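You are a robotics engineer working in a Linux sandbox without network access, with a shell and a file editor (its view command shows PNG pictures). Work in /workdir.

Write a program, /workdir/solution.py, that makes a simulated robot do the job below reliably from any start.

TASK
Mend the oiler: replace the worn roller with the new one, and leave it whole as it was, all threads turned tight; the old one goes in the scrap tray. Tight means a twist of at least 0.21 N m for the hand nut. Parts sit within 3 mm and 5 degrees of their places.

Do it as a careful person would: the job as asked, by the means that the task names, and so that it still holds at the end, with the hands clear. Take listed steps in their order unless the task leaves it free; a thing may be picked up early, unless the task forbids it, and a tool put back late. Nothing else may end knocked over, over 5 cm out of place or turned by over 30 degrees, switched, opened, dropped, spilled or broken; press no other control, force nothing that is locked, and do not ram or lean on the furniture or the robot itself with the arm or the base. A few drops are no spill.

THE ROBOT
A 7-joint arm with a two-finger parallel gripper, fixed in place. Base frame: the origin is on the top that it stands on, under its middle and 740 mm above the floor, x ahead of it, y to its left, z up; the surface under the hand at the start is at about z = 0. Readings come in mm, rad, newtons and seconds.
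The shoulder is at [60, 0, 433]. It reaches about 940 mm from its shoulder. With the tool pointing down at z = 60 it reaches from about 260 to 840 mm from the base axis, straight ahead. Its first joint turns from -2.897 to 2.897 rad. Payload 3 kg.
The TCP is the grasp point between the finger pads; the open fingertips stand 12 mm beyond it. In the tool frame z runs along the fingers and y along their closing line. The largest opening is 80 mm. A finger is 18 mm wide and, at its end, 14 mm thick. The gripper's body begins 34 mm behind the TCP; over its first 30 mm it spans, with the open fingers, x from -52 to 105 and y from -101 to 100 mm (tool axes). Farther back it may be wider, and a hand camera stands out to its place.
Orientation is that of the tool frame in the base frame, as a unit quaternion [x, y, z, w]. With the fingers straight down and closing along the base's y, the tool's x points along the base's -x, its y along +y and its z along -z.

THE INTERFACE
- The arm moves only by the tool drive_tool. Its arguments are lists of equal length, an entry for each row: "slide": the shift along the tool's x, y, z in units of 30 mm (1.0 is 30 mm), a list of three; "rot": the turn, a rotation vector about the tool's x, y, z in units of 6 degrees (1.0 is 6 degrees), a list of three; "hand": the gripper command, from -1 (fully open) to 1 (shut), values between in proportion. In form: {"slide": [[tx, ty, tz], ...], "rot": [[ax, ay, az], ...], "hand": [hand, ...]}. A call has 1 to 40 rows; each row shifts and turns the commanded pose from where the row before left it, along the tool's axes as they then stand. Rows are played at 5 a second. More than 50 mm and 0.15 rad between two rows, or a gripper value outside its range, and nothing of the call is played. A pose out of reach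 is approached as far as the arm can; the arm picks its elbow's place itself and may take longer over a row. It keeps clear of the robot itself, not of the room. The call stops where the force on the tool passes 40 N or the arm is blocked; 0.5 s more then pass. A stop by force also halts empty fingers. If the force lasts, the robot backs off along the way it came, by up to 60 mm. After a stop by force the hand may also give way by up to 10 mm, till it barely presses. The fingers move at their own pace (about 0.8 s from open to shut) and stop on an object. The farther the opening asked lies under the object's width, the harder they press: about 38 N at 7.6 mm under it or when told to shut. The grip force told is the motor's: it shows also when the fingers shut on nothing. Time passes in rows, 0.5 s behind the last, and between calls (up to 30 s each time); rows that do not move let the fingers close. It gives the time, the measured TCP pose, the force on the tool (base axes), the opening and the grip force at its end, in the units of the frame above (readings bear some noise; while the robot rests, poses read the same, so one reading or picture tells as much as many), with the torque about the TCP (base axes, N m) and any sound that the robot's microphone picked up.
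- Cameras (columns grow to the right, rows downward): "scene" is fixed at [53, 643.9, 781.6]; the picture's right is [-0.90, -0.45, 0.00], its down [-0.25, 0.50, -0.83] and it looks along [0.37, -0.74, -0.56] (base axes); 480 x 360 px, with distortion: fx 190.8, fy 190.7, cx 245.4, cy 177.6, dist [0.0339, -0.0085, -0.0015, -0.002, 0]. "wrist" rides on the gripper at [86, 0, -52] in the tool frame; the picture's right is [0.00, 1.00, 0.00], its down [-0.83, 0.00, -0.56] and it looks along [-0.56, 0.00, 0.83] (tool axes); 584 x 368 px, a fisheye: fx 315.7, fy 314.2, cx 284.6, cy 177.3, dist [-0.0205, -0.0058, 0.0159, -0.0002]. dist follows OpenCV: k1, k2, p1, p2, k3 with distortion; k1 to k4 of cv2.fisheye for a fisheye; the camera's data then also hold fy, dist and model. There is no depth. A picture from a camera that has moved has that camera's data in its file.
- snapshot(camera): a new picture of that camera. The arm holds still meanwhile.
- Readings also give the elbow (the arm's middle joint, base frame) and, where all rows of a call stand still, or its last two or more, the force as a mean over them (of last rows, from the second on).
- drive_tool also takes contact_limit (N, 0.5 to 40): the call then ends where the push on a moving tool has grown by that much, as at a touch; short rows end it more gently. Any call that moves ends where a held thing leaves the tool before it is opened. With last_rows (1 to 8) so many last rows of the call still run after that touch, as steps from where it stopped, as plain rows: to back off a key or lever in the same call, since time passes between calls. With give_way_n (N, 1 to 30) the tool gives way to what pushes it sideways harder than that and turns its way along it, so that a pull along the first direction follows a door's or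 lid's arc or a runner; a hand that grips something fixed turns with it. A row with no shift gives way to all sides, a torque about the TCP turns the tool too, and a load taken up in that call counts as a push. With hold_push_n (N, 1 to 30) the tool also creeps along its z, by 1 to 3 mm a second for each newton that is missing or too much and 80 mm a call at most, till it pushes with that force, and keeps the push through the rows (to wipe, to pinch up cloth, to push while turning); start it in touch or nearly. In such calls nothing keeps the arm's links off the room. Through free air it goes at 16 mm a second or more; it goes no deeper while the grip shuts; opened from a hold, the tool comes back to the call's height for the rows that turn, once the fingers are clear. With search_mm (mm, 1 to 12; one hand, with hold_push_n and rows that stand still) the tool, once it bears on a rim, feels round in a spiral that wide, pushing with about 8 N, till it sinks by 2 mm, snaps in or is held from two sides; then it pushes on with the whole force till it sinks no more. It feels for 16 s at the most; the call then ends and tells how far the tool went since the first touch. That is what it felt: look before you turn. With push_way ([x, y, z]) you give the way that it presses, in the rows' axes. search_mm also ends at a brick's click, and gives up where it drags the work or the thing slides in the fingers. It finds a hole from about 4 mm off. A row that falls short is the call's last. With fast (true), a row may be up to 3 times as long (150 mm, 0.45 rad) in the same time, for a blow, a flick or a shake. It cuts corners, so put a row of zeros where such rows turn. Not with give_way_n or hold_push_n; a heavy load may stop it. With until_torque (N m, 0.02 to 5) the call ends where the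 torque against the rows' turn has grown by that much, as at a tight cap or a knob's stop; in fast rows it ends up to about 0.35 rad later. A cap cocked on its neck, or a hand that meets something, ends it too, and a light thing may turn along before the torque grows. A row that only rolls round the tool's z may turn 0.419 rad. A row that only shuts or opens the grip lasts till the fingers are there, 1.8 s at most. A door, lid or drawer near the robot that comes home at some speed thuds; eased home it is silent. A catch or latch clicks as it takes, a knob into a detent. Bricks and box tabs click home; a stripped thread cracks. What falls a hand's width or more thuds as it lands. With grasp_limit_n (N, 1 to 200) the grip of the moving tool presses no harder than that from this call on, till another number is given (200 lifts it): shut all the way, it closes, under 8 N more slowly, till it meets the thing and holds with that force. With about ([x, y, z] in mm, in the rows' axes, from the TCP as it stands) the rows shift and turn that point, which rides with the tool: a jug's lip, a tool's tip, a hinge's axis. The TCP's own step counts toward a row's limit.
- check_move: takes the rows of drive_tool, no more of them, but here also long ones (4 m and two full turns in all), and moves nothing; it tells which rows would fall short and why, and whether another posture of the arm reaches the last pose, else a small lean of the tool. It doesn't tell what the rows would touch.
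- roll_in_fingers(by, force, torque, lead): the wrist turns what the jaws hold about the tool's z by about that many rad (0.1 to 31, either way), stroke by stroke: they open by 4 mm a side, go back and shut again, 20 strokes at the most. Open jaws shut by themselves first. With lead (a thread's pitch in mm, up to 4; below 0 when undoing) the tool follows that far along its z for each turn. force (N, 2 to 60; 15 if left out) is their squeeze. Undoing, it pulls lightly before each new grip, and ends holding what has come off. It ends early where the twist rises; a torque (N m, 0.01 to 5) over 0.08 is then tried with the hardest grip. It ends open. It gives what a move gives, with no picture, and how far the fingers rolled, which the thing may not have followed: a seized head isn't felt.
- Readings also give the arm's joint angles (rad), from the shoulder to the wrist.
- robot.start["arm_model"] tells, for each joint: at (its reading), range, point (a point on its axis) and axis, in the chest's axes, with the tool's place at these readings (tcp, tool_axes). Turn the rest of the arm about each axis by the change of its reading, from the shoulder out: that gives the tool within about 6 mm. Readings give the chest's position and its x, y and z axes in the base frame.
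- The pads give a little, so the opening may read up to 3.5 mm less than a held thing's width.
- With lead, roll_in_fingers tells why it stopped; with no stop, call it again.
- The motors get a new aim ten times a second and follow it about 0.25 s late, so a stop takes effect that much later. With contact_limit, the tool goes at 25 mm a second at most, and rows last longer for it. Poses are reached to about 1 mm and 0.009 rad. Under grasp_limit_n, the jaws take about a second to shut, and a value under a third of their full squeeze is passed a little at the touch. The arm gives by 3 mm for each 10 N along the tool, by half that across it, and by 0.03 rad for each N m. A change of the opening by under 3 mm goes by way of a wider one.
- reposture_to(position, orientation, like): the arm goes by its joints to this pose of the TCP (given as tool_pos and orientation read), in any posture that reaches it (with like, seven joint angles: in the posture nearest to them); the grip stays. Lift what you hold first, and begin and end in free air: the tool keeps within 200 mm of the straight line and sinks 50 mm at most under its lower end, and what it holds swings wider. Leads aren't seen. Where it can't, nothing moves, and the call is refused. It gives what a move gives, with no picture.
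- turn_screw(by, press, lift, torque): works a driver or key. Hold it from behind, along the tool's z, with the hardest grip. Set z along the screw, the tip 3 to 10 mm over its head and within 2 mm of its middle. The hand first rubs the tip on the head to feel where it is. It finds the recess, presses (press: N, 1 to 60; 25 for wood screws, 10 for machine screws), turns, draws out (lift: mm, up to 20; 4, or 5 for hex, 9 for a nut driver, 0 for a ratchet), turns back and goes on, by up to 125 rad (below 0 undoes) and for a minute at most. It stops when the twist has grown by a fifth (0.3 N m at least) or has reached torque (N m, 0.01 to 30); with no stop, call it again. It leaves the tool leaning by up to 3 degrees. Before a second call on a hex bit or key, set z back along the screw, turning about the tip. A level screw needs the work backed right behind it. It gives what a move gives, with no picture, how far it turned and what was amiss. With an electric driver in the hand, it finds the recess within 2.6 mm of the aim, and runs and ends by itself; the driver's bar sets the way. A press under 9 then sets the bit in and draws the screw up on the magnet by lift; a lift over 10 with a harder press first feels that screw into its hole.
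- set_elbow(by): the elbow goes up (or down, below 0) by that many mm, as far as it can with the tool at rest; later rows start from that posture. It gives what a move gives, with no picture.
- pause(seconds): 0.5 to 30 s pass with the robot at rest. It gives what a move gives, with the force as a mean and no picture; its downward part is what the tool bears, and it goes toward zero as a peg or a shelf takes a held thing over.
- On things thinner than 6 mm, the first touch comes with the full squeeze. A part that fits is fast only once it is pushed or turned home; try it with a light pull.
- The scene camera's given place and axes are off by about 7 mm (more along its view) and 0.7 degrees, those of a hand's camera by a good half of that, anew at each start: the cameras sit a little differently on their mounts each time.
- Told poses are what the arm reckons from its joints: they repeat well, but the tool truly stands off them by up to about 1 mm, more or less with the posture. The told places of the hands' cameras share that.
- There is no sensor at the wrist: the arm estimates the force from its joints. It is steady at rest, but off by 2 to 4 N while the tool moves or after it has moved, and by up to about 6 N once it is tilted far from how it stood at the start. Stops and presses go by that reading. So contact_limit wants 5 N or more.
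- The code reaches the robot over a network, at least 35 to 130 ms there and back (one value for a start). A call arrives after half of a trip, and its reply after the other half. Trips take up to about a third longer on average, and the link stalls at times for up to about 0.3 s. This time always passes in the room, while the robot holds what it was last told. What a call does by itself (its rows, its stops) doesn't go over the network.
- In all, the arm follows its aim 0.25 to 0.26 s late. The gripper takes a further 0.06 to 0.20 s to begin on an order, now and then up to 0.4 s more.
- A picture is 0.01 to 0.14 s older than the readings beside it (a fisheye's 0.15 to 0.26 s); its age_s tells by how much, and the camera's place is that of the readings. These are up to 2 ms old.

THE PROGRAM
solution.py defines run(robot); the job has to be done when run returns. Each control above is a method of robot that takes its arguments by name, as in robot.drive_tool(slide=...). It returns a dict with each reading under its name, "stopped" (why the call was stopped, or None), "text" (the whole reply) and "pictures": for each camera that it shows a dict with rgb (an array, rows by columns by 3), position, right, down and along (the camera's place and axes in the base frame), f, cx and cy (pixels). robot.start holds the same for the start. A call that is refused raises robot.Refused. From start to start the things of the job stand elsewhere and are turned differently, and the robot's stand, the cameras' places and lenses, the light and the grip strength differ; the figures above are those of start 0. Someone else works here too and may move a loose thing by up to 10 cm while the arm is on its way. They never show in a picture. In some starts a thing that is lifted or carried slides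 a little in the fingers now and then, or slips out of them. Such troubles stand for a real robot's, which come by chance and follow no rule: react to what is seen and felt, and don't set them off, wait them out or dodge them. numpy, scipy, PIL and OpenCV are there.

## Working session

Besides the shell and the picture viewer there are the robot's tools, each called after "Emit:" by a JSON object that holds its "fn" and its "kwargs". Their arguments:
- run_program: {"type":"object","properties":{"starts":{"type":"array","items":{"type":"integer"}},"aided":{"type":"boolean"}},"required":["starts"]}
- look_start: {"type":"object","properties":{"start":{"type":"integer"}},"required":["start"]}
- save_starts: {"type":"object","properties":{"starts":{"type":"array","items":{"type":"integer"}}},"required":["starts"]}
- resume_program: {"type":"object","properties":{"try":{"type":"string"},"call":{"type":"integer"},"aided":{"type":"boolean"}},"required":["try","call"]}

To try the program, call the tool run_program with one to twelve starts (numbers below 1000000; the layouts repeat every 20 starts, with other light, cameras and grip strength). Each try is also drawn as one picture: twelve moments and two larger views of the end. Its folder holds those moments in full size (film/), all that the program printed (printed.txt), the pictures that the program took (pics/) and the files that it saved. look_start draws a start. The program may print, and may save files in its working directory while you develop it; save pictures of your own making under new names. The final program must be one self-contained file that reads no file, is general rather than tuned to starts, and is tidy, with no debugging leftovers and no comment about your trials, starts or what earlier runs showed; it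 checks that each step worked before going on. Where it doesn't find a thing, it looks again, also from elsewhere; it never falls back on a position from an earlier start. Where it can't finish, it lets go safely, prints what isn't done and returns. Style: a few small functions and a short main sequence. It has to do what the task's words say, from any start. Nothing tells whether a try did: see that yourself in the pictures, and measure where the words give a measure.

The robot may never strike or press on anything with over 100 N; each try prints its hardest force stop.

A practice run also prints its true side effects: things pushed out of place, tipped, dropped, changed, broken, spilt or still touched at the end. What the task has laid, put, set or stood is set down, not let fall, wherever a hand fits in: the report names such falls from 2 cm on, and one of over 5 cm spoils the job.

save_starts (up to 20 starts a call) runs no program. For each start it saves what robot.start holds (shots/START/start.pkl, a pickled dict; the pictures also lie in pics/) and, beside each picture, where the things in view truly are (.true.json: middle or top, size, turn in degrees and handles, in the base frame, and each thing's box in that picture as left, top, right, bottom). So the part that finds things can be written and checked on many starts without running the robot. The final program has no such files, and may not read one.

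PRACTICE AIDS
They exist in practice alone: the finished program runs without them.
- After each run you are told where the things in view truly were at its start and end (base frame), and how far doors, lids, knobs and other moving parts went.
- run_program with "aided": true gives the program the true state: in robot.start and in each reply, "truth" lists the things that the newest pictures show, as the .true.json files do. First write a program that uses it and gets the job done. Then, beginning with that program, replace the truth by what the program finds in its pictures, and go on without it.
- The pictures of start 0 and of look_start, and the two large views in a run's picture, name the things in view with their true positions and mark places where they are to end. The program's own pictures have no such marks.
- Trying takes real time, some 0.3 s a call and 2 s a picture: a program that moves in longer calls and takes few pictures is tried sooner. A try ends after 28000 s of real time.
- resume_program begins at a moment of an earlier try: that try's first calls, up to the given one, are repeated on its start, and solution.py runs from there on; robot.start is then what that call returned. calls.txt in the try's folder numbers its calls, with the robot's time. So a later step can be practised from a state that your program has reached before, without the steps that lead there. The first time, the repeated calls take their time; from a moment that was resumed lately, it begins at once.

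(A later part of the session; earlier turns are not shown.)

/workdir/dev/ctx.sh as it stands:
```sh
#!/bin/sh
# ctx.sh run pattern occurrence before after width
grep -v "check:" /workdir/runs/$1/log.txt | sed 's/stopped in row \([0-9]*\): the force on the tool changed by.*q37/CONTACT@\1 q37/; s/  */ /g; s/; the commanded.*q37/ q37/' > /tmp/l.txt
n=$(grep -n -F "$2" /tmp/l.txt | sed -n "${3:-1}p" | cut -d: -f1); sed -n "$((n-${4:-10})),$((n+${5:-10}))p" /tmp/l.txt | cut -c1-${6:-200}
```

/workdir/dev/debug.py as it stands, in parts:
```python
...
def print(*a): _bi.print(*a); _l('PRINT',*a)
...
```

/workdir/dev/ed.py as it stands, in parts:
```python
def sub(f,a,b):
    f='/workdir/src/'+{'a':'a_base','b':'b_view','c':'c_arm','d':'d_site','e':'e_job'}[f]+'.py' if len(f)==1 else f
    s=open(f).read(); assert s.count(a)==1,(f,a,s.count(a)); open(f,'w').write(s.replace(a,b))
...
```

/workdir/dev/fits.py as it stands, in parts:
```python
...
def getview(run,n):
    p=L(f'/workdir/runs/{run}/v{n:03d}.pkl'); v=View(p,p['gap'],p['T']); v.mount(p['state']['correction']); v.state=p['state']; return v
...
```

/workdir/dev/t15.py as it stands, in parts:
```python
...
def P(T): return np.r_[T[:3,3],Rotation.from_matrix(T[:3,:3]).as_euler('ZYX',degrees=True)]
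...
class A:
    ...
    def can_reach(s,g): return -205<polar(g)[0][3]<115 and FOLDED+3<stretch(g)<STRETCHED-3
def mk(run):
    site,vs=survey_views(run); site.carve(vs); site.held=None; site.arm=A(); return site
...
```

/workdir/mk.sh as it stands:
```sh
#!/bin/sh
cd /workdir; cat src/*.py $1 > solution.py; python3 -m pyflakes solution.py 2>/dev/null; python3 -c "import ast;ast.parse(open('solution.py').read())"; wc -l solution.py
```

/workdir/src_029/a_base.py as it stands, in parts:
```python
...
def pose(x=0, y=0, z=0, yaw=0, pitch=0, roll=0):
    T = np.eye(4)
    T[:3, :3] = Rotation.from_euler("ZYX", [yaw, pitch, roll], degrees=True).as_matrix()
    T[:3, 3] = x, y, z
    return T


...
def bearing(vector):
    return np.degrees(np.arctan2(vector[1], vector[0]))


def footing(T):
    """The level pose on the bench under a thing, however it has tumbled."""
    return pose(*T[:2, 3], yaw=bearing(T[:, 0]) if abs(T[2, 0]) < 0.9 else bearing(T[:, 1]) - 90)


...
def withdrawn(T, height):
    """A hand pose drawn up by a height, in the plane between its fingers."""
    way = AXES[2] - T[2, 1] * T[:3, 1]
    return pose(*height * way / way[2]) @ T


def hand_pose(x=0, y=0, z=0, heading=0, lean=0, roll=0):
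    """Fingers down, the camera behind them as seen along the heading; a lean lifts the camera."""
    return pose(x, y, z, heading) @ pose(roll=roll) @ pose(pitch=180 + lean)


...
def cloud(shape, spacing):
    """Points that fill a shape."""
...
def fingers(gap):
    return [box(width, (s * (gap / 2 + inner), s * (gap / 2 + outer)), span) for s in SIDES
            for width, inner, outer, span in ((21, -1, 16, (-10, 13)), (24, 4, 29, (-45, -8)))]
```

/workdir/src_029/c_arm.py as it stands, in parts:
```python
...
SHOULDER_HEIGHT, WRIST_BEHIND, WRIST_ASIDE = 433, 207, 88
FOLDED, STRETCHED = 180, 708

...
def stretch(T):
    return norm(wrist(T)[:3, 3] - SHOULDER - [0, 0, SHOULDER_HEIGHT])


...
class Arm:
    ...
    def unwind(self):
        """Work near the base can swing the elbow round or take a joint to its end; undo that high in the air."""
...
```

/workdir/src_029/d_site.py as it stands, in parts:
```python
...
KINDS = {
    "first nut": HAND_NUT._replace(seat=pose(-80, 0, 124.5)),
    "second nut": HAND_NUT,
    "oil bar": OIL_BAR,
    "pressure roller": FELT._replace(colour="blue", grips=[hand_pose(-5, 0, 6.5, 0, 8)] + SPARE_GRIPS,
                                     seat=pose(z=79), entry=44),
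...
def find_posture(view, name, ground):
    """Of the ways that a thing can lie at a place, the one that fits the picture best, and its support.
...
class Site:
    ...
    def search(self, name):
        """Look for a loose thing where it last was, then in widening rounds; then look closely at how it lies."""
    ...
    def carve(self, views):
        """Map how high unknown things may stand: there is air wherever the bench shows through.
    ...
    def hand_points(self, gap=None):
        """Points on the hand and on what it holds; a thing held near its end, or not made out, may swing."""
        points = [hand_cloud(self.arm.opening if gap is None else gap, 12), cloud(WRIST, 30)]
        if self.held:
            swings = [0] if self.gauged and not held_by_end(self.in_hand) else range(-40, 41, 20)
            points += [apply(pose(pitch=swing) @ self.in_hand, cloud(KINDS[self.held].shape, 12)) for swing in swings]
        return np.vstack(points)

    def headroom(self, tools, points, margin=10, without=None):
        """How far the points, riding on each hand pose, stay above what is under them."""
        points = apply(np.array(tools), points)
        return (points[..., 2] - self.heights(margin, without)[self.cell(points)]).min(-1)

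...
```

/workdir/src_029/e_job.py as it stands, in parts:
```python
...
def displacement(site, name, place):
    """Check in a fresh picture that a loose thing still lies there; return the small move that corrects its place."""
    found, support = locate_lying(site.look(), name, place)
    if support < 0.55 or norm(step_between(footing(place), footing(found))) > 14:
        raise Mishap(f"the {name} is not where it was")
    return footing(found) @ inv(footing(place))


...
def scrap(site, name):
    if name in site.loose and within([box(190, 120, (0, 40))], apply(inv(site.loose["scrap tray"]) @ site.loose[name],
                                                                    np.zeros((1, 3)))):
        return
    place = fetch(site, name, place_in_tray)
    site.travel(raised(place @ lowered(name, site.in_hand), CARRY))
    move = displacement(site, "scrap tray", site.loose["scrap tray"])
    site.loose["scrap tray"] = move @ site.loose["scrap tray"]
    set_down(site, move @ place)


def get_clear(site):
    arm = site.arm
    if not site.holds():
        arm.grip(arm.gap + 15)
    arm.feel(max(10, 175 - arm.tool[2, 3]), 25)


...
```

```bash
cd /workdir; dev/ctx.sh 029_start90 "PRINT The worn roller: something lies" 1 32 42 230
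```

```text
 locate ROLLER [568.49 73.55 72.26 163.45 -8.58 52.32] moved [0.19 0.09 0.02 0.44 0.2 0.24] q 0.66
 INHAND worn roller [ 0.83 2.1 -18.94 85.9 19.68 -15.75] oil [-327.83 -322.67 72.28 73.25 -8.6 52.32] truth [([572.0, 71.0, 79.0], -16.0, 51)]
 485.4 #263 drive n3 [608.4, 56.1, 69.5] F [-1.3, -0.4, -3.6] Tz -0.19 gap 39.3 39.2 q37 0.583 -3.501 
 488.3 #264 drive n12 8 [608.0, 57.1, 34.6] F [-1.5, -0.4, -4.7] Tz -0.2 gap 39.3 39.8 CONTACT@11 q37 0.648 -3.33 
 489.3 #265 drive n1 [608.4, 56.2, 35.5] F [-1.8, -0.7, 1.7] Tz -0.37 gap 45.6 0.5 q37 0.649 -3.332 
 492.1 #266 drive n11 15 [597.5, 38.6, 64.0] F [-2.2, 0.3, -1.3] Tz -0.25 gap 45.1 0.2 q37 0.681 -3.327 
 498.6 #268 drive n28 [528.6, 56.7, 171.1] F [-1.2, -0.6, -1.3] Tz -0.07 gap 45.1 0.1 q37 -1.011 -0.562 [ 1.2 0.7 -1. 2.3 0.8 0.8 -0.6] 
 PIC 40
 POSTURE worn roller [572.59 82.3 17.14 -20.23 -0.97 -74.54] 0.89 truth [([571.0, 82.0, 20.0], -20.0, 76)]
 503.5 #271 drive n5 [533.6, 74.9, 140.7] F [-0.3, -1.5, -0.3] Tz -0.1 gap 45.1 0.1 q37 -0.874 -0.719 
 PIC 41
 POSTURE worn roller [572.02 81.84 18.63 -19.94 -0.2 -77.08] 0.86 truth [([571.0, 82.0, 20.0], -20.0, 76)]
== take ['worn roller'] real 563
 513.5 #274 drive n29 [549.8, 89.9, 96.6] F [-0.4, 0.4, 0.4] Tz 0.09 gap 45.1 0.0 q37 -0.23 -2.937 [ 0.6 0.6 -0.2 2.4 0.5 -0. -2.9] 
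 515.0 #275 drive n1 [549.8, 89.9, 96.6] F [-0.1, 0.5, 0.8] Tz 0.05 gap 59.2 0.1 q37 -0.23 -2.937 
 PIC 42
 locate ROLLER [570.48 81.75 18.89 159.94 -0.46 76.44] moved [ 1.41 0.4 -0.54 -0.64 -0.27 0.62] q 0.78
 516.7 #277 drive n2 [549.1, 90.0, 92.4] F [-0.8, 0.6, 0.2] Tz -0.07 gap 59.2 0.1 q37 -0.216 -2.937 
 520.5 #278 drive n16 10 [549.3, 90.5, 27.7] F [1.2, -0.1, 0.2] Tz -0.08 gap 59.2 0.1 q37 -0.099 -2.915 [ 0.4 0.8 -0.1 2.3 0.5 -0.1 -2.9] 
 522.4 #279 drive n1 [549.2, 89.6, 27.7] F [-0.4, 1.9, 0.8] Tz -0.04 gap 39.1 39.7 q37 -0.091 -2.915 
 525.6 #280 drive n13 20 [548.8, 90.2, 72.4] F [1.0, 1.7, -6.4] Tz -0.16 gap 39.1 39.6 q37 -0.161 -2.894 [ 0.5 0.7 -0.2 2.4 0.5 -0.1 -2.9] 
 PIC 43
 locate ROLLER [569.91 82.59 65.31 160.03 -0.05 80.11] moved [0.43 1.76 1.51 3.37 0.26 0.13] q 0.69
 INHAND worn roller [-57.48 -0.09 5.06 79.96 11.72 -9.67] oil [-318.79 -324.12 65.34 69.83 -0.07 80.11] truth [([571.0, 83.0, 64.0], -20.0, 77)]
== park [] real 581
 532.9 #284 drive n22 [584.9, 17.3, 71.9] F [-0.7, 1.6, -4.0] Tz -0.15 gap 39.1 40.0 q37 0.677 -3.662 [-0.8 0.9 0.7 2.2 0.2 0.3 -3.7] 
 PIC 44
 locate ROLLER [ 606.39 22.48 63.34 -176.45 -6.29 48.21] moved [-0.12 -0.19 -0.19 1.15 0.01 0.17] q 0.69
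 INHAND worn roller [-57.65 0.07 4.88 81.11 11.54 -9.66] oil [-379.03 -360.39 63.35 93.35 -6.31 48.21] truth [([607.0, 23.0, 63.0], 3.0, 44)]
 534.6 #286 drive n2 [583.7, 17.8, 67.1] F [-1.0, 0.6, -4.4] Tz -0.2 gap 39.1 40.2 q37 0.695 -3.627 
 537.0 #287 drive n12 8 [584.4, 17.2, 38.5] F [-2.2, -0.4, -4.0] Tz -0.17 gap 39.1 39.8 CONTACT@9 q37 0.695 -3.478 
!! MISHAP in park : something lies in the way
PRINT The worn roller: something lies in the way.
== recover ['worn roller'] real 596
 543.8 #288 drive n31 25 [586.1, 17.6, 174.5] F [-1.5, 0.5, -5.4] Tz -0.16 gap 39.1 39.7 q37 0.993 -3.253 [-1.2 0.8 1. 2.3 -0.2 0.4 -3.3] 
 551.3 #290 drive n28 [346.1, 131.5, 175.6] F [0.3, -0.9, -5.4] Tz 0.04 gap 39.1 39.1 q37 1.332 0.681 [-1.1 0.8 1.3 2.6 -0.9 1.2 0.7] 
 PIC 45
 locate ROLLER [324.1 121.8 174.44 25.01 14.77 83.22] moved [-0.45 0.29 -0.31 1.67 0.11 -0.66] q 0.69
 INHAND worn roller [-58.03 0.42 5.22 82.73 12. -10.34] oil [-278.73 -78.49 174.56 -65.18 14.79 83.23] truth [([324.0, 121.0, 174.0], -155.0, 78)]
 556.6 #293 drive n19 [330.2, 133.4, 314.1] F [0.1, 0.6, -5.3] Tz 0.0 gap 39.1 40.1 q37 1.96 1.676 [-1.9 1. 2. 2.9 -0.5 1. 1.7] 
 PIC 46
 locate ROLLER [316.44 153.14 312.64 -55.16 14.25 82.35] moved [ 0.02 -0.27 0.41 -0.38 -0.13 0.32] q 0.7
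 INHAND worn roller [-58.06 -0.01 5. 82.37 11.69 -10.12] oil [-247.37 -70.98 312.77 -145.37 14.27 82.33] truth [([316.0, 154.0, 312.0], 125.0, 77)]
 560.7 #296 drive n12 [500.3, 125.1, 293.6] F [-0.3, -1.3, -2.7] Tz -0.04 gap 39.1 39.7 q37 1.461 0.595 
 PIC 47
 locate ROLLER [477.01 119.21 291.89 15.96 14.16 85.1 ] moved [ 0.1 -0.11 -0.61 1.81 0.13 -0.03] q 0.69
 INHAND worn roller [-58.02 0.58 4.79 84.18 11.7 -10.28] oil [-281.87 -231.43 291.95 -74.23 14.18 85.11] truth [([477.0, 118.0, 292.0], -164.0, 78)]
 565.4 #299 drive n16 [330.5, 292.0, 292.1] F [-1.4, -0.7, -6.2] Tz -0.01 gap 39.1 40.3 q37 1.587 0.646 [-0.7 0.9 1.6 2.3 -0.7 1.5 0.6] 
 PIC 48
 locate ROLLER [313.98 274.84 290.65 47.13 13.94 83.04] moved [ 0.1 0.35 0.22 -1.62 -0.16 0.06] q 0.74
 INHAND worn roller [-57.83 0.39 5.13 82.55 11.63 -10.14] oil [-125.67 -68.94 290.79 -43.06 13.95 83.06] truth [([314.0, 274.0, 291.0], -133.0, 78)]
 POSTURE scrap tray [334.18 127.2 0.17 86.97 -0.01 0.2 ] 0.67 truth [(None, -93.0, None), ([335.0, 125.0, 18.0], -93.0, 0)]
 573.1 #302 drive n21 [343.1, 39.7, 196.1] F [0.0, 1.0, -5.2] Tz 0.15 gap 39.1 39.6 q37 1.038 -1.99 [-0.7 -0.2 1. 3. 0.7 0.3 -2. ] 
 PIC 49
 locate ROLLER [344.36 19.02 184.49 95.04 -11.41 84.32] moved [ 0.16 -0.1 -0.14 1.61 0.11 -0.04] q 0.68
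 INHAND worn roller [-57.69 0.51 4.98 84.16 11.65 -10.29] oil [-381.58 -98.39 184.6 4.84 -11.42 84.34] truth [([345.0, 19.0, 184.0], -85.0, 78)]
 POSTURE scrap tray [338.71 127.61 -0.61 86.15 0.16 0.01] 0.37 truth [(None, -93.0, None), ([335.0, 125.0, 18.0], -93.0, 0)]
 578.1 #307 drive n14 [307.7, -41.1, 325.4] F [-1.0, 0.1, -6.5] Tz -0.12 gap 39.1 40.1 q37 0.949 -3.173 [-1. -1.2 0.9 3. 0.9 1.4 -3.2] 
 PIC 50
 locate ROLLER [319.95 -55.84 311.77 130.47 -17.08 83.27] moved [ 0.28 -0.16 0.36 -1.7 -0.05 0. ] q 0.7
 INHAND worn roller [-57.45 0.14 4.79 82.46 11.71 -10.11] oil [-456.37 -73.77 311.88 40.27 -17.1 83.29] truth [([321.0, -56.0, 311.0], -50.0, 79)]
 POSTURE scrap tray [335.58 125.11 0.04 86.3 -0.03 0.18] 0.66 truth [(None, -93.0, None), ([335.0, 125.0, 18.0], -93.0, 0)]
 582.8 #310 drive n14 [343.4, 36.7, 195.3] F [-0.3, -0.1, -5.9] Tz -0.09 gap 39.1 40.4 q37 1.597 -2.428 [-1. -1. 1.6 2.9 1.5 1. -2.4] 
 PIC 51
 locate ROLLER [344.47 16.01 183.36 94.65 -12.03 84.33] moved [-0.43 0.11 -0.38 1.57 0.1 -0.03] q 0.68
 INHAND worn roller [-57.85 0.53 4.95 84.04 11.71 -10.26] oil [-384.59 -98.5 183.47 4.45 -12.04 84.35] truth [([345.0, 16.0, 182.0], -85.0, 78)]
 POSTURE scrap tray [337.05 128.93 0.16 87.66 -0.01 -0.1 ] 0.37 truth [(None, -93.0, None), ([335.0, 125.0, 18.0], -93.0, 0)]
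 589.0 #313 drive n23 [328.5, -43.5, 292.9] F [0.2, -0.6, -4.4] Tz -0.02 gap 39.1 40.1 q37 1.33 -0.805 [-1.4 -1.2 1.3 2.7 0.8 1.6 -0.8] 
 PIC 52
 locate ROLLER [304.71 -39.05 291.09 -8.75 14.06 83.88] moved [-0.27 -0.3 -0.25 -0.58 -0.19 0.1 ] q 0.7
 INHAND worn roller [-58.2 0.75 4.7 83.45 11.52 -10.24] oil [-439.52 -58.58 291.21 -98.95 14.08 83.88] truth [([304.0, -39.0, 291.0], 171.0, 78)]
 POSTURE scrap tray [334.97 126.4 -0.01 86.81 -0.05 0.17] 0.7 truth [(None, -93.0, None), ([335.0, 125.0, 18.0], -93.0, 0)]
 595.5 #316 drive n23 [343.0, 38.8, 195.3] F [-0.6, 0.7, -4.3] Tz -0.06 gap 39.1 40.2 q37 1.595 -2.416 [-1. -0.9 1.6 2.9 1.4 1. -2.4] 
 PIC 53
 locate ROLLER [344.42 18.41 183.54 94.94 -11.73 84.6 ] moved [ 0.63 0.22 0.53 0.58 0.12 -0.02] q 0.67
```

```bash
cd /workdir/dev; cat > t40.py <<'E'
import sys,glob,pickle,numpy as np
src=''.join(open(f).read() for f in sorted(glob.glob('../src/*.py')))
exec(src)
out=[]
for d in sorted(glob.glob('../runs/025_*')+glob.glob('../runs/024_*')):
    for f in sorted(glob.glob(d+'/v*.pkl')):
        p=pickle.load(open(f,'rb')); s=stretch(p['T'])
        out.append(s)
        if s<225: print(d[8:],f[-8:],round(s),p['T'][:3,3].round(0))
print(len(out))
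st=pickle.load(open('../shots/0/start.pkl','rb')); print(st['arm_model'])
E
python3 t40.py | tail -50; grep -l "OUT" ../runs/02[3-9]*/log.txt | wc -l; grep -h "OUT" ../runs/02[3-9]*/log.txt | cut -c1-200 | head -40
```

```text
025_start55 v020.pkl 218 [298. 171. 151.]
025_start60 v023.pkl 187 [344.  -2. 294.]
025_start60 v035.pkl 202 [326.  77. 153.]
025_start70 v021.pkl 199 [342.  44. 198.]
025_start77 v022.pkl 201 [330. 109. 288.]
025_start78 v019.pkl 223 [ 274. -166.   98.]
025_start79 v032.pkl 198 [322.  67. 149.]
683
{'at': [-0.96569, -0.39968, -0.00873, 2.53963, -0.00367, 1.00147, -0.9697], 'range': [[-2.86234, 2.86234], [-1.72788, 1.72788], [-2.86234, 2.86234], [0.10472, 3.03687], [-2.86234, 2.86234], [-0.57596, 3.12414], [-3.64774, 2.07694]], 'point': [[60.0, 0.0, 0.0], [60.0, 0.0, 0.0], [-9.9, 101.1, 291.1], [32.7, 38.2, 323.2], [239.9, -265.8, 185.7], [239.9, -265.8, 185.7], [289.6, -338.5, 78.7]], 'axis': [[0.0, 0.0, 1.0], [0.8225, 0.5688, 0.0], [-0.2213, 0.32, 0.9212], [0.827, 0.5622, 0.0034], [0.475, -0.6956, -0.539], [0.8259, 0.5638, 0.0003], [0.0003, 0.0001, -1.0]], 'slides': [False, False, False, False, False, False, False], 'tcp': [289.6, -338.4, -21.3], 'tool_axes': [[-1.0, 0.002, -0.0003], [0.002, 1.0, 0.0001], [0.0003, 0.0001, -1.0]]}
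12
 331.4 #176 drive n9 [-4.8, -429.1, 401.3] F [1.4, 0.3, -2.8] Tz -0.04 gap 49.7 0.1  OUT q37 0.278 -0.454  
 310.3 #188 drive n4 [224.4, 12.1, 300.6] F [-1.8, 0.9, 0.0] Tz 0.03 gap 14.9 0.0  OUT q37 2.075 0.703  
 332.1 #194 drive n5 [329.0, 256.0, 351.8] F [1.4, -0.9, -0.8] Tz 0.08 gap 15.0 0.0  OUT q37 -2.096 -0.6  
 507.2 #334 drive n2 [112.6, 68.6, 485.1] F [1.4, 0.9, -0.8] Tz -0.07 gap 30.0 0.2  OUT q37 0.332 -1.595  
 598.3 #385 drive n6 [-564.3, 231.7, 402.9] F [1.3, 0.8, 0.5] Tz -0.18 gap 44.9 0.2  OUT q37 1.546 0.517  
 601.6 #388 drive n1 [-563.5, 231.3, 403.4] F [-0.7, -0.5, 0.1] Tz 0.01 gap 60.1 0.0  OUT q37 1.545 0.517  
 401.6 #242 drive n4 [207.0, 71.2, 306.2] F [-1.6, -1.4, 1.4] Tz -0.24 gap 15.0 0.1  OUT q37 2.079 0.766  
 477.9 #299 drive n4 [207.1, 70.8, 307.1] F [-2.3, 0.6, 0.8] Tz -0.13 gap 30.0 0.1  OUT q37 2.089 0.747  
 555.9 #356 drive n4 [207.5, 70.1, 306.5] F [-0.7, 0.0, 2.7] Tz -0.27 gap 45.0 0.0  OUT q37 2.093 0.738  
 369.4 #214 drive n4 [223.6, 13.6, 309.7] F [-2.9, -1.0, 0.5] Tz 0.14 gap 14.9 0.2  OUT q37 2.159 0.654  
1009.8 #602 drive n10 [338.5, 323.6, 306.9] F [1.0, -1.8, 3.5] Tz 0.12 gap 46.5 0.1  OUT q37 -0.899 -3.658  
 412.4 #244 drive n7 [311.3, 91.5, 227.2] F [0.3, 1.5, 0.0] Tz -0.01 gap 44.4 0.0  OUT q37 -1.831 -0.798  
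 460.6 #265 drive n27 [255.9, 248.0, 170.6] F [1.0, 0.4, 0.1] Tz 0.05 gap 45.1 0.1  OUT q37 1.237 -0.386 [-1.1  1.3  1.2  3.  -2.4  1.2 -0.4] 
 464.1 #268 drive n6 [255.9, 248.0, 170.6] F [0.9, 0.8, 0.3] Tz 0.04 gap 60.0 0.0  OUT q37 1.237 -0.386  
 601.6 #320 drive n22 [500.4, 40.9, 72.9] F [-1.5, 0.7, -4.1] Tz -0.17 gap 39.1 39.9  OUT q37 1.984 -3.643 [-1.5 -1.7  2.   2.5  2.4  1.6 -3.6] 
 661.3 #353 drive n22 [499.6, 41.0, 73.4] F [-2.5, -0.1, -4.3] Tz -0.12 gap 39.1 40.0  OUT q37 1.984 -3.643 [-1.5 -1.7  2.   2.5  2.4  1.6 -3.6] 
 721.6 #386 drive n22 [501.2, 41.3, 72.2] F [-1.2, 1.2, -3.9] Tz -0.11 gap 39.1 39.9  OUT q37 1.983 -3.639 [-1.5 -1.7  2.   2.5  2.4  1.6 -3.6] 
 781.1 #421 drive n22 [490.0, 55.3, 72.7] F [0.0, 0.1, -6.7] Tz -0.04 gap 39.1 39.5  OUT q37 1.998 -3.637 [-1.5 -1.7  2.   2.5  2.4  1.6 -3.6] 
 839.7 #454 drive n22 [500.7, 40.9, 72.9] F [-1.3, -1.3, -4.3] Tz -0.05 gap 39.1 40.1  OUT q37 1.984 -3.648 [-1.5 -1.7  2.   2.5  2.4  1.6 -3.6] 
 898.9 #487 drive n22 [500.0, 40.3, 72.6] F [-1.2, 1.4, -5.0] Tz -0.16 gap 39.1 39.7  OUT q37 1.984 -3.643 [-1.5 -1.7  2.   2.5  2.4  1.6 -3.6] 
 775.0 #421 drive n14 [291.1, 144.9, 260.9] F [0.3, 0.3, -0.5] Tz 0.14 gap 58.5 0.1  OUT q37 -1.101 0.581 [ 1.4 -0.9 -1.1  3.  -1.   0.9  0.6] 
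 805.4 #437 drive n13 [290.7, 146.2, 259.6] F [1.6, -0.6, 2.0] Tz 0.1 gap 73.5 0.0  OUT q37 -1.101 0.581 [ 1.4 -0.9 -1.1  3.  -1.   0.9  0.6] 
 835.9 #453 drive n13 [292.8, 145.4, 259.9] F [0.8, 0.8, 0.5] Tz 0.19 gap 79.9 0.0  OUT q37 -1.101 0.569 [ 1.4 -0.9 -1.1  3.  -1.   0.9  0.6] 
 864.4 #469 drive n13 [291.1, 145.3, 273.1] F [-1.2, -0.7, 0.7] Tz 0.2 gap 79.9 0.0  OUT q37 1.012 -0.723 [-0.2 -0.9  1.   3.   0.9  0.9 -0.7] 
 893.8 #485 drive n13 [290.2, 146.0, 259.9] F [1.8, 0.2, 3.2] Tz 0.14 gap 79.9 0.0  OUT q37 -1.107 0.579 [ 1.4 -0.9 -1.1  3.  -1.   0.9  0.6] 
 923.8 #501 drive n13 [292.3, 145.6, 259.2] F [0.5, 1.3, 0.4] Tz 0.22 gap 79.9 0.1  OUT q37 -1.098 0.574 [ 1.4 -0.8 -1.1  3.  -1.   0.9  0.6] 
 952.8 #517 drive n13 [290.7, 145.6, 261.0] F [-0.8, 0.9, 1.7] Tz 0.2 gap 79.9 0.0  OUT q37 -1.108 0.578 [ 1.4 -0.9 -1.1  3.  -1.   0.9  0.6] 
 982.8 #533 drive n13 [292.0, 145.1, 258.6] F [0.7, 0.0, 0.8] Tz 0.23 gap 79.9 0.2  OUT q37 -1.105 0.578 [ 1.4 -0.9 -1.1  3.  -1.   0.9  0.6] 
 422.1 #243 drive n10 [337.2, 209.9, 322.3] F [-1.1, 0.9, -1.7] Tz -0.18 gap 59.7 0.1  OUT q37 2.864 -0.565  
 739.5 #396 drive n9 15 [588.5, 299.2, 146.2] F [-0.2, 1.1, -1.2] Tz -0.14 gap 38.6 0.0  OUT q37 -1.372 2.077  
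 174.2 #101 drive n7 [301.7, 163.9, 240.3] F [-0.8, 1.0, -1.1] Tz 0.1 gap 14.9 0.0  OUT q37 -1.894 -0.763  
```

```bash
cd /workdir/dev; cat ed.py; cat > e50.py <<'E'
from ed import *
sub('c','FOLDED, STRETCHED = 180, 708','FOLDED, STRETCHED = 212, 708')
sub('e','''    move = displacement(site, "scrap tray", site.loose["scrap tray"])
''','''    try:
        move = displacement(site, "scrap tray", site.loose["scrap tray"])
    except Mishap:
        site.search("scrap tray")
        raise
''')
sub('e','''    get_clear(site)
    if name == "worn roller":
        site.search("scrap tray")
    if not site.held:''','''    get_clear(site)
    site.arm.unwind()
    if not site.held:''')
E
python3 e50.py; cd ..; ./mk.sh dev/debug.py; dev/ctx.sh 029_start86 "it did not come free" 1 45 8 200
```

```text
def sub(f,a,b):
    f='/workdir/src/'+{'a':'a_base','b':'b_view','c':'c_arm','d':'d_site','e':'e_job'}[f]+'.py' if len(f)==1 else f
    s=open(f).read(); assert s.count(a)==1,(f,a,s.count(a)); open(f,'w').write(s.replace(a,b))
def between(f,a,b,new):
    f='/workdir/src/'+{'a':'a_base','b':'b_view','c':'c_arm','d':'d_site','e':'e_job'}[f]+'.py' if len(f)==1 else f
    s=open(f).read(); assert s.count(a)==1,(f,a,s.count(a)); i=s.index(a); j=s.index(b,i+1) if b else len(s); open(f,'w').write(s[:i]+new+s[j:])
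1426 solution.py
 292.9 #168 drive n1 [494.5, 245.5, 83.7] F [-0.8, 0.8, -1.0] Tz 0.13 gap 39.8 37.3 q37 -0.358 0.021 
 296.0 #169 drive n13 20 [494.8, 245.7, 133.4] F [-1.1, 1.1, -7.0] Tz 0.07 gap 39.8 37.1 q37 -0.431 0.089 [ 1. 0.5 -0.4 2.3 0.6 0.6 0.1] 
 PIC 17
 locate ROLLER [498.94 246.14 127.92 0.23 0.09 0.14] moved [-0.65 -0.11 0.61 -0.1 0.33 -0.07] q 0.83
 INHAND pressure roller [-0.87 0.39 1.01 -0.01 0.18 -0.22] oil [ -0.52 0.61 129.53 -0.09 0.1 0.13] truth [([500.0, 245.0, 129.0], 0.0, 0)]
== park [] real 350
 298.6 #173 drive n2 [494.0, 245.0, 167.1] F [0.0, 0.6, -5.6] Tz 0.05 gap 39.8 36.6 q37 -0.483 0.141 
 299.6 #174 drive n1 [494.3, 245.2, 167.2] F [-1.4, 0.5, -0.2] Tz 0.13 gap 49.7 0.0 q37 -0.483 0.148 
 300.7 #175 drive n1 [494.2, 245.2, 167.0] F [-1.4, 0.1, -0.6] Tz 0.13 gap 0.0 27.8 q37 -0.483 0.148 
DROP ('pressure roller', 'lay_aside') [ -1.12 0.09 163.13 -0.54 0.1 0.1 ] [494.2, 245.2, 167.0] gap 0.0
[494.2, 245.2, 167.0] held thing left
!! MISHAP in park : the arm was stopped on its way
PRINT The pressure roller: the arm was stopped on its way.
== recover ['pressure roller'] real 355
 301.8 #176 drive n1 [494.2, 245.2, 167.0] F [-1.5, 0.6, -0.6] Tz 0.15 gap 14.9 0.0 q37 -0.483 0.148 
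 303.4 #177 drive n5 25 [494.7, 245.0, 177.3] F [-0.7, 1.4, -0.8] Tz 0.03 gap 14.9 0.1 q37 -0.497 0.164 
== off_seat ['pressure roller'] real 356
 307.7 #179 drive n18 [503.8, 141.7, 246.4] F [-2.0, 2.3, -1.6] Tz 0.03 gap 14.9 0.0 q37 -0.433 -1.644 [ 0.7 0.1 -0.4 2.5 0.4 0.5 -1.6] 
 PIC 18
 locate oiler [498.77 246.59 -1.62 0.29 -0.01 0. ] moved [-0.69 1.04 -0. -0. -0. -0.03] q 0.61
 locate ROLLER [500.96 244.72 65.43 0.41 0.02 0.41] moved [ 2.19 -1.87 -11.96 0.4 0.02 0.12] q 0.39
 SEATED None
 311.2 #182 drive n9 [502.5, 255.9, 316.9] F [-0.6, 0.0, -0.4] Tz 0.24 gap 14.9 0.0 q37 -0.335 -0.756 
 PIC 19
 314.1 #185 drive n10 [502.7, 181.8, 204.0] F [-1.3, 0.7, -1.3] Tz 0.18 gap 14.9 0.0 q37 -0.337 -1.698 
 PIC 20
 locate ROLLER [492.26 244.56 60.43 -1.51 3.44 4.99] moved [-7.2 -0.94 7.05 5.03 3.36 -1.97] q 0.53
 locate ROLLER [485.83 246.38 38.44 -1.13 10.91 5. ] moved [ -7.7 0.92 -18.71 5.36 -9.14 -1. ] q 0.63
 locate ROLLER [498.16 245.06 51.46 -2.97 -11.46 5.12] moved [-1.88 -0.47 -1.36 4.21 8.4 -3.54] q 0.45
 locate ROLLER [500.71 246.49 109.3 -1.01 3.72 -3.45] moved [ 1.26 0.96 25.91 -3.41 3.76 -1.22] q 0.76
 locate ROLLER [500.39 246.29 110.9 -0.46 7.99 -2.39] moved [ -8.53 0.76 26.17 -2.2 -11.99 -1.01] q 0.78
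 locate ROLLER [501.19 246.4 110.33 -2.38 -5.2 -1.19] moved [10.85 0.86 24.72 -1.78 14.83 -2.48] q 0.71
 locate ROLLER [500.41 246.24 111.3 -0.3 8.87 -2.36] moved [ 0.95 0.71 -2.09 -2.32 8.88 -0.43] q 0.77
 locate ROLLER [500.45 246.18 111.74 0. 10.69 -1.82] moved [ 1.5 0.65 -1.2 -1.74 -9.3 -0.45] q 0.8
 locate ROLLER [501.15 246.38 110. -2.16 -4.57 -1.19] moved [ 0.43 0.84 -3.77 -1.72 15.46 -2.27] q 0.71
== take ['pressure roller'] real 382
 324.1 #190 drive n17 [496.0, 247.2, 176.5] F [-2.7, 0.3, -0.2] Tz 0.14 gap 14.9 0.1 q37 -0.646 0.094 [ 1.2 0.5 -0.6 2.3 0.6 0.7 0.1] 
 325.4 #191 drive n1 [495.0, 246.6, 176.8] F [-1.9, 0.5, -0.1] Tz 0.07 gap 59.9 0.0 q37 -0.646 0.094 
 326.4 #192 drive n2 [495.5, 248.1, 172.4] F [-2.0, -0.1, -2.1] Tz 0.07 gap 59.9 0.0 q37 -0.635 0.089 
 329.7 #193 drive n14 10 [495.5, 247.5, 119.2] F [-0.7, 2.1, -0.6] Tz 0.15 gap 59.9 0.1 q37 -0.541 0.0 [ 1.1 0.6 -0.5 2.2 0.7 0.6 0. ] 
 331.4 #194 drive n1 [495.4, 246.5, 119.0] F [-3.8, -2.0, 2.0] Tz -0.1 gap 39.6 36.3 q37 -0.543 0.0 
 332.6 #195 drive n13 20 [495.4, 246.5, 119.1] F [-1.7, 0.2, 0.0] Tz 0.13 gap 39.6 36.6 CONTACT@3 q37 -0.539 0.003 [ 1.1 0.6 -0.5 2.2 0.7 0.6 0. ] 
 333.3 #196 drive n1 10 [495.4, 246.4, 119.0] F [-2.0, -2.4, 1.6] Tz 0.1 gap 39.6 36.9 q37 -0.536 -0.002 
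 334.7 #197 drive n1 [495.4, 246.4, 119.0] F [-1.3, 0.1, -1.1] Tz 0.01 gap 59.6 0.1 q37 -0.536 -0.002 
 338.0 #198 drive n14 15 [495.1, 247.7, 167.8] F [-1.8, -0.1, -2.3] Tz 0.06 gap 59.6 0.0 q37 -0.621 0.08 [ 1.2 0.5 -0.6 2.3 0.6 0.7 0.1] 
!! MISHAP in take : it did not come free
PRINT The pressure roller: it did not come free.
== recover ['pressure roller'] real 396
 338.9 #199 drive n1 [495.1, 247.8, 167.7] F [-2.1, -0.6, -2.0] Tz 0.09 gap 74.5 0.1 q37 -0.618 0.075 
 340.5 #200 drive n5 25 [494.6, 247.8, 177.9] F [-0.6, 1.0, -1.5] Tz 0.02 gap 74.5 0.1 q37 -0.635 0.093 
== off_seat ['pressure roller'] real 397
 344.6 #202 drive n17 [503.5, 210.3, 174.7] F [-1.0, 0.0, -1.7] Tz 0.02 gap 74.5 0.0 q37 -0.159 -1.681 [ 0.6 0.3 -0.2 2.4 0.6 0.4 -1.7] 
 PIC 21
 locate oiler [499.01 246.06 -1.44 0.34 -0. 0.02] moved [-0.46 0.52 0.17 0.01 -0. 0.02] q 0.59
```

```bash
cd /workdir; cat runs/029_start96/printed.txt; dev/ctx.sh 029_start96 "cannot get at it" 1 40 3 200 | grep -v drive; ls runs/029_start96 | head -5; cat dev/t35.py dev/t36.py dev/fits.py
```

```text
DROP ('pressure roller', 'fit')
The pressure roller: the arm was stopped on its way.
DROP ('oil bar', 'fit')
The oil bar: the arm was stopped on its way.
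The second nut: the second nut is not where it was.
DROP ('second nut', 'screw_on')
The second nut: the arm was stopped on its way.
The second nut: the hand cannot get at it.
The second nut: the hand cannot get at it.
The second nut: the hand cannot get at it.
The second nut: the hand cannot get at it.
The second nut: the hand cannot get at it.
The second nut: the hand cannot get at it.
Stopped: the second nut could not be dealt with. Not done: screw_on second nut, screw_on first nut
END real 1110 cpu 158
 locate NUT [289. 450.13 109.98 44.48 -7.37 6.6 ] moved [ 2.61 19.08 -15.51 6.56 -7.41 -0.52] q 0.22
 locate NUT [323.25 455.96 130.43 40.73 -0.27 5.52] moved [15.81 -1.23 4.92 5.54 -0.48 -4.67] q 0.39
 locate NUT [323.76 455.36 136.7 42.85 -0.52 4.2 ] moved [ 0.73 -2.03 11.19 4.22 -0.61 -2.55] q 0.38
 locate NUT [323.1 454.69 138.46 47.51 2.75 5.77] moved [-15.2 -2.03 12.95 5.75 2.86 1.94] q 0.36
 locate NUT [324.57 487.08 139.32 46.76 6.9 4.86] moved [-6.09 19.66 13.82 4.81 6.96 1.05] q 0.26
 locate NUT [339.6 511.91 132.4 48.03 -2.91 2.08] moved [ 7.13 26.39 6.9 2.18 -2.86 2.66] q 0.44
 locate NUT [376.36 505.76 136.69 40.34 1.86 -6.46] moved [13.56 -4.12 11.17 -6.35 2.15 -4.97] q 0.46
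 locate NUT [376.77 510.12 124.26 39.85 0.77 2.96] moved [ 1.95 -1.35 -1.26 3.03 0.63 -5.59] q 0.47
 locate NUT [377.68 513.35 113.85 40.04 -2.27 3.77] moved [-10.11 0.28 -11.67 3.69 -2.43 -5.31] q 0.48
 PIC 62
 PIC 63
 POSTURE second nut [337.88 557.29 10.35 115.37 -0.08 0.04] 0.94 truth [([54.0, 412.0, 8.0], 43.0, 0), ([338.0, 558.0, 8.0], -24.0, 180)]
 PIC 64
 POSTURE second nut [338.88 557.7 5.04 118.36 0.08 175.17] 0.77 truth [([54.0, 412.0, 8.0], 43.0, 0), ([338.0, 558.0, 8.0], -24.0, 180)]
== take ['second nut'] real 760
 PIC 65
 PIC 66
 PIC 67
 PIC 68
 PIC 69
 PIC 70
 PIC 71
 720.4 #410 repos n0 [198.8303548547218, 406.9719063656753, 419.99999999999994] [-0.5818671281487646, 0.813283865067978, 3.5629085800822364e-17, 4.979927410768435e-17] [np.float64(1.242045198632857), 
 PIC 72
 POSTURE second nut [ 338.35 557.78 4.77 109.14 0.17 -179.63] 0.89 truth [([54.0, 412.0, 8.0], 43.0, 0), ([338.0, 558.0, 8.0], -24.0, 180)]
 PIC 73
 POSTURE second nut [338.58 558.04 4.76 100.71 -0.16 177.52] 0.83 truth [([54.0, 412.0, 8.0], 43.0, 0), ([338.0, 558.0, 8.0], -24.0, 180)]
!! MISHAP in take : the hand cannot get at it
PRINT The second nut: the hand cannot get at it.
== recover ['second nut'] real 815
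calls.txt
film
film.png
fits.pkl
log.txt
from t15 import *
for run,n,name in (('028_start74',32,'worn roller'),('028_start78',29,'worn roller'),('028_start83',51,'new roller'),('028_start69',43,'pressure roller'),('028_start69',42,'pressure roller'),('028_start82',38,'new roller'),('028_start66',26,'new roller')):
    site=mk(run); v=getview(run,n); site.loose=dict(v.state['loose']); site.seated=v.state['seated']; site.oiler=v.state['oiler']
    tr=[x for x in L(f'/workdir/runs/{run}/v{n:03d}.pkl')['truth'] if x['name']==name][0]; t=time.time()
    T,q=find_posture(v,name,footing(site.loose[name])); site.loose[name]=T
    print(run,P(T),round(q,2),tr['centre'],tr['yaw'],tr['tilt'],'oil',P(inv(site.oiler)@T)[[0,1,3]],round(time.time()-t,1))
    o=grips_with_room(site,name,5); c=next(filter(None,(choose_grip(site,name,seat_for,m) for m in (5,-5,-15))),None)
    if c is None: print('    none',len(o)); continue
    ih=inv(c[1])@c[0]; site.loose.pop(name); pl=place_on_bench(site,name,ih); low=lowered(name,ih)
    print('    ',len(o),H(inv(footing(c[0]))@c[1]),'low',H(low),round(tilt(low@ih)),None if pl is None else P(inv(site.oiler)@pl))
from t15 import *
for run,n,name in (('028_start74',32,'worn roller'),('028_start78',29,'worn roller'),('028_start83',51,'new roller')):
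    site=mk(run); v=getview(run,n); site.loose=dict(v.state['loose']); site.seated=v.state['seated']; site.oiler=v.state['oiler']
    place,q=find_posture(v,name,footing(site.loose[name])); site.loose[name]=place; kind=KINDS[name]
    print(run,{k:P(inv(site.oiler)@T)[:2].round() for k,T in site.loose.items()})
    hand = np.vstack([site.hand_points(kind.width + 20), cloud(fingers(kind.width), 8)])
    keys=list(product((0,180),(22,40,47),(26,44,52,60,70),(0,12,-12,22,-22)))
    goals=[]
    for turn,x,lean,roll in keys:
        T=place@pose(yaw=turn); grip=hand_pose(x,lean=lean,roll=roll)@pose(z=-6-abs(roll)/6)
        goals.append(raised(footing(T), max(21, T[2, 3] + T[2, 0] * grip[0, 3])) @ grip)
    for m in (5,-15):
        room=site.headroom([[g,withdrawn(g,70)] for g in goals],hand,m,without=name).min(1)
        print(m,[(keys[i],int(room[i]),site.can_reach(goals[i])) for i in np.argsort(-room)[:7]])
    for k in keys:
        if k[1:]==(40,60,0) or k[1:]==(40,44,0):
            g=goals[keys.index(k)]; pts=apply(g,hand); d=pts[:,2]-site.heights(5,name)[site.cell(pts)]; i=d.argmin(); print('   ',k,int(d[i]),hand[i].round(),apply(inv(site.oiler),pts[i:i+1]).round())
# fits.py run scale cols pic pic ...   (draws the fits made in those pictures)
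from v import *
SH={'ROLLER':ROLLER,'BAR':BAR,'NUT':NUT,'TRAY':TRAY}
def getview(run,n):
    p=L(f'/workdir/runs/{run}/v{n:03d}.pkl'); v=View(p,p['gap'],p['T']); v.mount(p['state']['correction']); v.state=p['state']; return v
def asm(v): return sum((shifted(KINDS[n].shape,KINDS[n].seat[:3,3]) for n in v.state['seated']),FRAME)
if __name__=='__main__':
    sc,cols=float(sys.argv[1]),int(sys.argv[2]); ims=[]
    for a in sys.argv[3:]:
        run,ns=a.split(':'); F=L(f'/workdir/runs/{run}/fits.pkl')
        for n in map(int,ns.split(',')):
            v=getview(run,n); it={f[1]:f for f in F if f[0]==n}
            ims.append(draw(v,[(SH.get(k) or asm(v),f[3]) for k,f in it.items()],sc,f'{run}:{n} '+' '.join(f'{f[4]:.2f}' for f in it.values())))
    cv2.imwrite('/workdir/pics/a.png',stack(ims,cols))
```

```bash
cd /workdir/dev; python3 fits.py 1.2 2 029_start86:19,20 029_start96:72,73; grep -n "CONTACT\|changed by" ../runs/029_start86/log.txt | grep " 20 " | cut -c1-220 | head; cat t15.py
```

```text
237: 332.6 #195 drive n13 20 [495.4, 246.5, 119.1] F [-1.7, 0.2, 0.0] Tz 0.13 gap 39.6 36.6 stopped in row 3: the force on the tool changed by as much as was asked; the commanded pos  q37 -0.539 0.003 [ 1.1  0.6 -0.5  2.
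271: 367.4 #218 drive n13 20 [495.1, 246.4, 118.1] F [-1.4, 0.7, 1.7] Tz 0.07 gap 39.8 37.2 stopped in row 3: the force on the tool changed by as much as was asked; the commanded pos  q37 -0.461 0.031 [ 1.   0.6 -0.5  2.
305: 403.3 #241 drive n14 20 [495.0, 246.4, 118.1] F [-0.7, 0.1, 1.1] Tz 0.1 gap 39.6 36.7 stopped in row 3: the force on the tool changed by as much as was asked; the commanded pos  q37 -0.393 0.082 [ 0.9  0.6 -0.4  2.2
339: 439.4 #264 drive n14 20 [494.3, 246.5, 117.5] F [-1.6, -0.6, 1.2] Tz 0.09 gap 39.4 37.1 stopped in row 3: the force on the tool changed by as much as was asked; the commanded pos  q37 -0.3 0.147 [ 0.8  0.6 -0.3  2.3
373: 476.8 #287 drive n13 20 [495.3, 246.4, 117.8] F [0.0, -0.2, 1.1] Tz 0.1 gap 39.6 36.9 stopped in row 3: the force on the tool changed by as much as was asked; the commanded pos  q37 -0.187 0.223 [ 0.7  0.5 -0.2  2.3
407: 513.6 #310 drive n13 20 [495.0, 246.3, 117.7] F [0.3, 0.8, 0.8] Tz 0.02 gap 39.6 36.8 stopped in row 3: the force on the tool changed by as much as was asked; the commanded pos  q37 -0.087 0.293 [ 0.6  0.5 -0.1  2.3
441: 550.8 #333 drive n13 20 [495.7, 246.6, 117.3] F [-0.6, -2.0, 0.3] Tz 0.1 gap 39.6 36.9 stopped in row 3: the force on the tool changed by as much as was asked; the commanded pos  q37 0.007 0.38 [0.5 0.5 0.  2.3 0.1 
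from rel2 import *
def P(T): return np.r_[T[:3,3],Rotation.from_matrix(T[:3,:3]).as_euler('ZYX',degrees=True)]
def H(T): return np.r_[T[:3,3],Rotation.from_matrix(T[:3,:3]*[-1,1,-1]).as_euler("ZXY",degrees=True)]
class A:
    opening=80; aim=pose(400,0,200)
    def unwind(s): pass
    def can_reach(s,g): return -205<polar(g)[0][3]<115 and FOLDED+3<stretch(g)<STRETCHED-3
def mk(run):
    site,vs=survey_views(run); site.carve(vs); site.held=None; site.arm=A(); return site
if __name__=='__main__':
  for run in ('016_start7','016_start18','016_start12'):
    site=mk(run)
    print('--- tumbles',run)
    for name,post in (('first nut',KINDS['first nut'].postures[1]),('first nut',KINDS['first nut'].postures[3]),('pressure roller',pose(z=19.7,roll=-89))):
        site.seated=[n for n in site.seated if n!=name]
        T=site.oiler@pose(80,-130,0,40)@post
        for i in range(7):
            site.loose[name]=T; t=time.time()
            c=choose_grip(site,name,seat_for,5)
            if c is None: print('none'); break
            site.loose.pop(name)
            ih=inv(c[1])@c[0]; low=lowered(name,ih); pl=place_on_bench(site,name,ih); T2=pl@low@ih
            print(name,'at',P(inv(site.oiler)@T)[:2],'tilt',round(tilt(T)),'grip',H(inv(footing(T))@c[1])[3:],'seat',seat_for(site,name,ih) is not None,'low',H(low)[3:],'-> tilt',round(tilt(T2)),round(time.time()-t,1))
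            if tilt(T)<15: break
            tl=tilt(T2)
            if name=='first nut': T=footing(T2)@(KINDS[name].postures[0] if tl<40 else KINDS[name].postures[1] if tl>115 else pose(z=13.2)@pose(yaw=bearing(inv(footing(T2))[:3,:3]@T2[:3,2]))@pose(pitch=90))
            else: T=footing(T2)@(KINDS[name].postures[0] if tl<30 else pose(z=19.7,roll=69))
        site.loose.pop(name,None)
  for run in ('016_start17','016_start0','016_start18','016_start2','016_start6','016_start10','016_start11','016_start12','016_start15','016_start16','016_start19'):
    site=mk(run); site.seated=[]; t=time.time(); o=grips_with_room(site,'new roller',5); c=choose_grip(site,'new roller',seat_for,5)
    print(run,P(inv(site.oiler)@site.loose['new roller']),len(o),None if c is None else (H(inv(c[0])@c[1]),seat_for(site,'new roller',inv(c[1])@c[0]) is not None),round(time.time()-t,1))
```

View /workdir/pics/a.png

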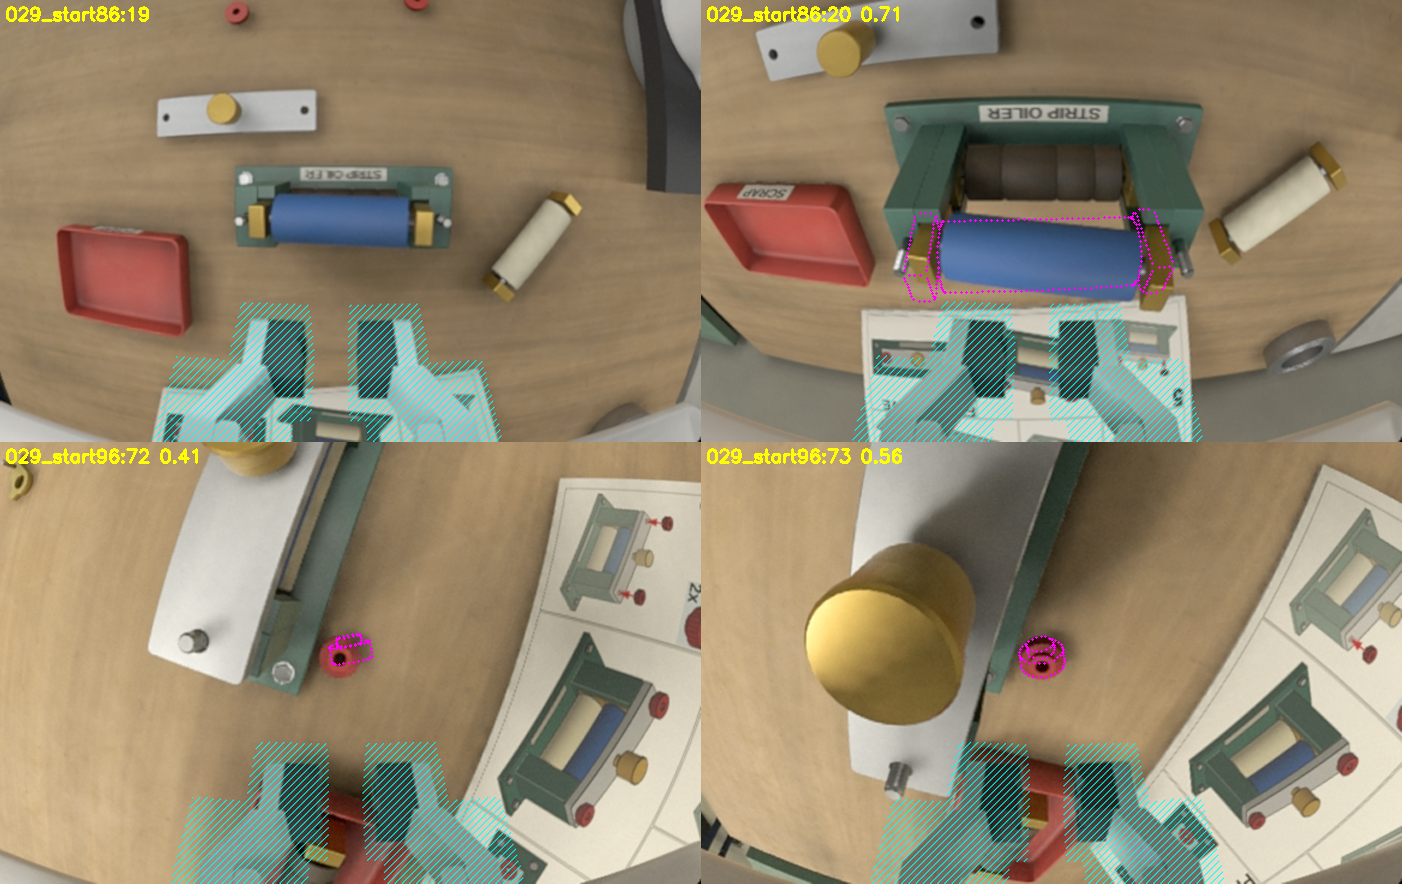

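```bash
cd /workdir/dev; grep -n "POSTURE pressure" ../runs/029_start89/log.txt | tail -3 | cut -c1-170; grep -n "PIC" ../runs/029_start89/log.txt | tail -1; cat > t41.py <<'E'
from t15 import *
import itertools
def setup(run,n,name):
    site=mk(run); v=getview(run,n); site.loose=dict(v.state['loose']); site.seated=v.state['seated']; site.oiler=v.state['oiler']
    site.carve([getview(run,k) for k in range(n-8,n-1)])
    place,q=find_posture(v,name,footing(site.loose[name])); site.loose[name]=place
    print(run,{k:P(inv(site.oiler)@T).round() for k,T in site.loose.items()},q); return site,place
site,place=setup('029_start96',73,'second nut'); name='second nut'; kind=KINDS[name]
hand = np.vstack([site.hand_points(kind.width + 20), cloud(fingers(kind.width), 8)])
keys=list(product(range(0,360,15),(0,12,25,-12,-25,35,44)))
goals=[pose(*place[:2,3],10.5,bearing(site.oiler[:,0])+t)@hand_pose(z=5.5,lean=l) for t,l in keys]
for m in (5,-5,-15):
    room=site.headroom([[g,withdrawn(g,70)] for g in goals],hand,m,without=name).min(1)
    print(m,[(keys[i],int(room[i]),bool(site.can_reach(goals[i]))) for i in np.argsort(-room)[:9]])
E
python3 t41.py
```

```text
559:   POSTURE pressure roller [356.68 378.13  19.22 123.17   0.34  74.29] 0.82 truth [([357.0, 378.0, 20.0], -57.0, 78)]
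580:   POSTURE pressure roller [356.26 378.89  19.2  122.81   0.11  80.26] 0.91 truth [([357.0, 378.0, 20.0], -57.0, 78)]
583:   POSTURE pressure roller [356.74 378.    19.58 123.35  -0.04  74.88] 0.8 truth [([357.0, 378.0, 20.0], -57.0, 78)]
582:       PIC 116
029_start96 {'scrap tray': array([275.,  88.,  -1.,  -3.,   0.,  -0.]), 'first nut': array([-220.,  160.,   10.,    0.,    0.,   -0.]), 'worn roller': array([275.,  88.,  24., 177.,  -0.,   0.]), 'second nut': array([ 84.,  60.,   4.,  55.,  -0., 178.])} 0.833894903009588
5 [((90, 12), -40, True), ((75, 12), -40, True), ((90, 0), -51, True), ((240, -12), -52, False), ((225, -12), -52, False), ((75, 0), -55, True), ((255, -12), -60, False), ((225, 0), -67, False), ((270, 0), -70, True)]
-5 [((45, 25), -21, False), ((225, -25), -39, False), ((90, 12), -40, True), ((75, 12), -40, True), ((60, 12), -40, True), ((60, 25), -42, False), ((240, -25), -42, False), ((270, -12), -48, True), ((225, -12), -50, False)]
-15 [((45, 35), -19, False), ((45, 25), -21, False), ((60, 25), -21, False), ((225, -25), -39, False), ((240, -25), -39, False), ((90, 12), -40, True), ((75, 12), -40, True), ((60, 12), -40, True), ((75, 25), -45, False)]
```

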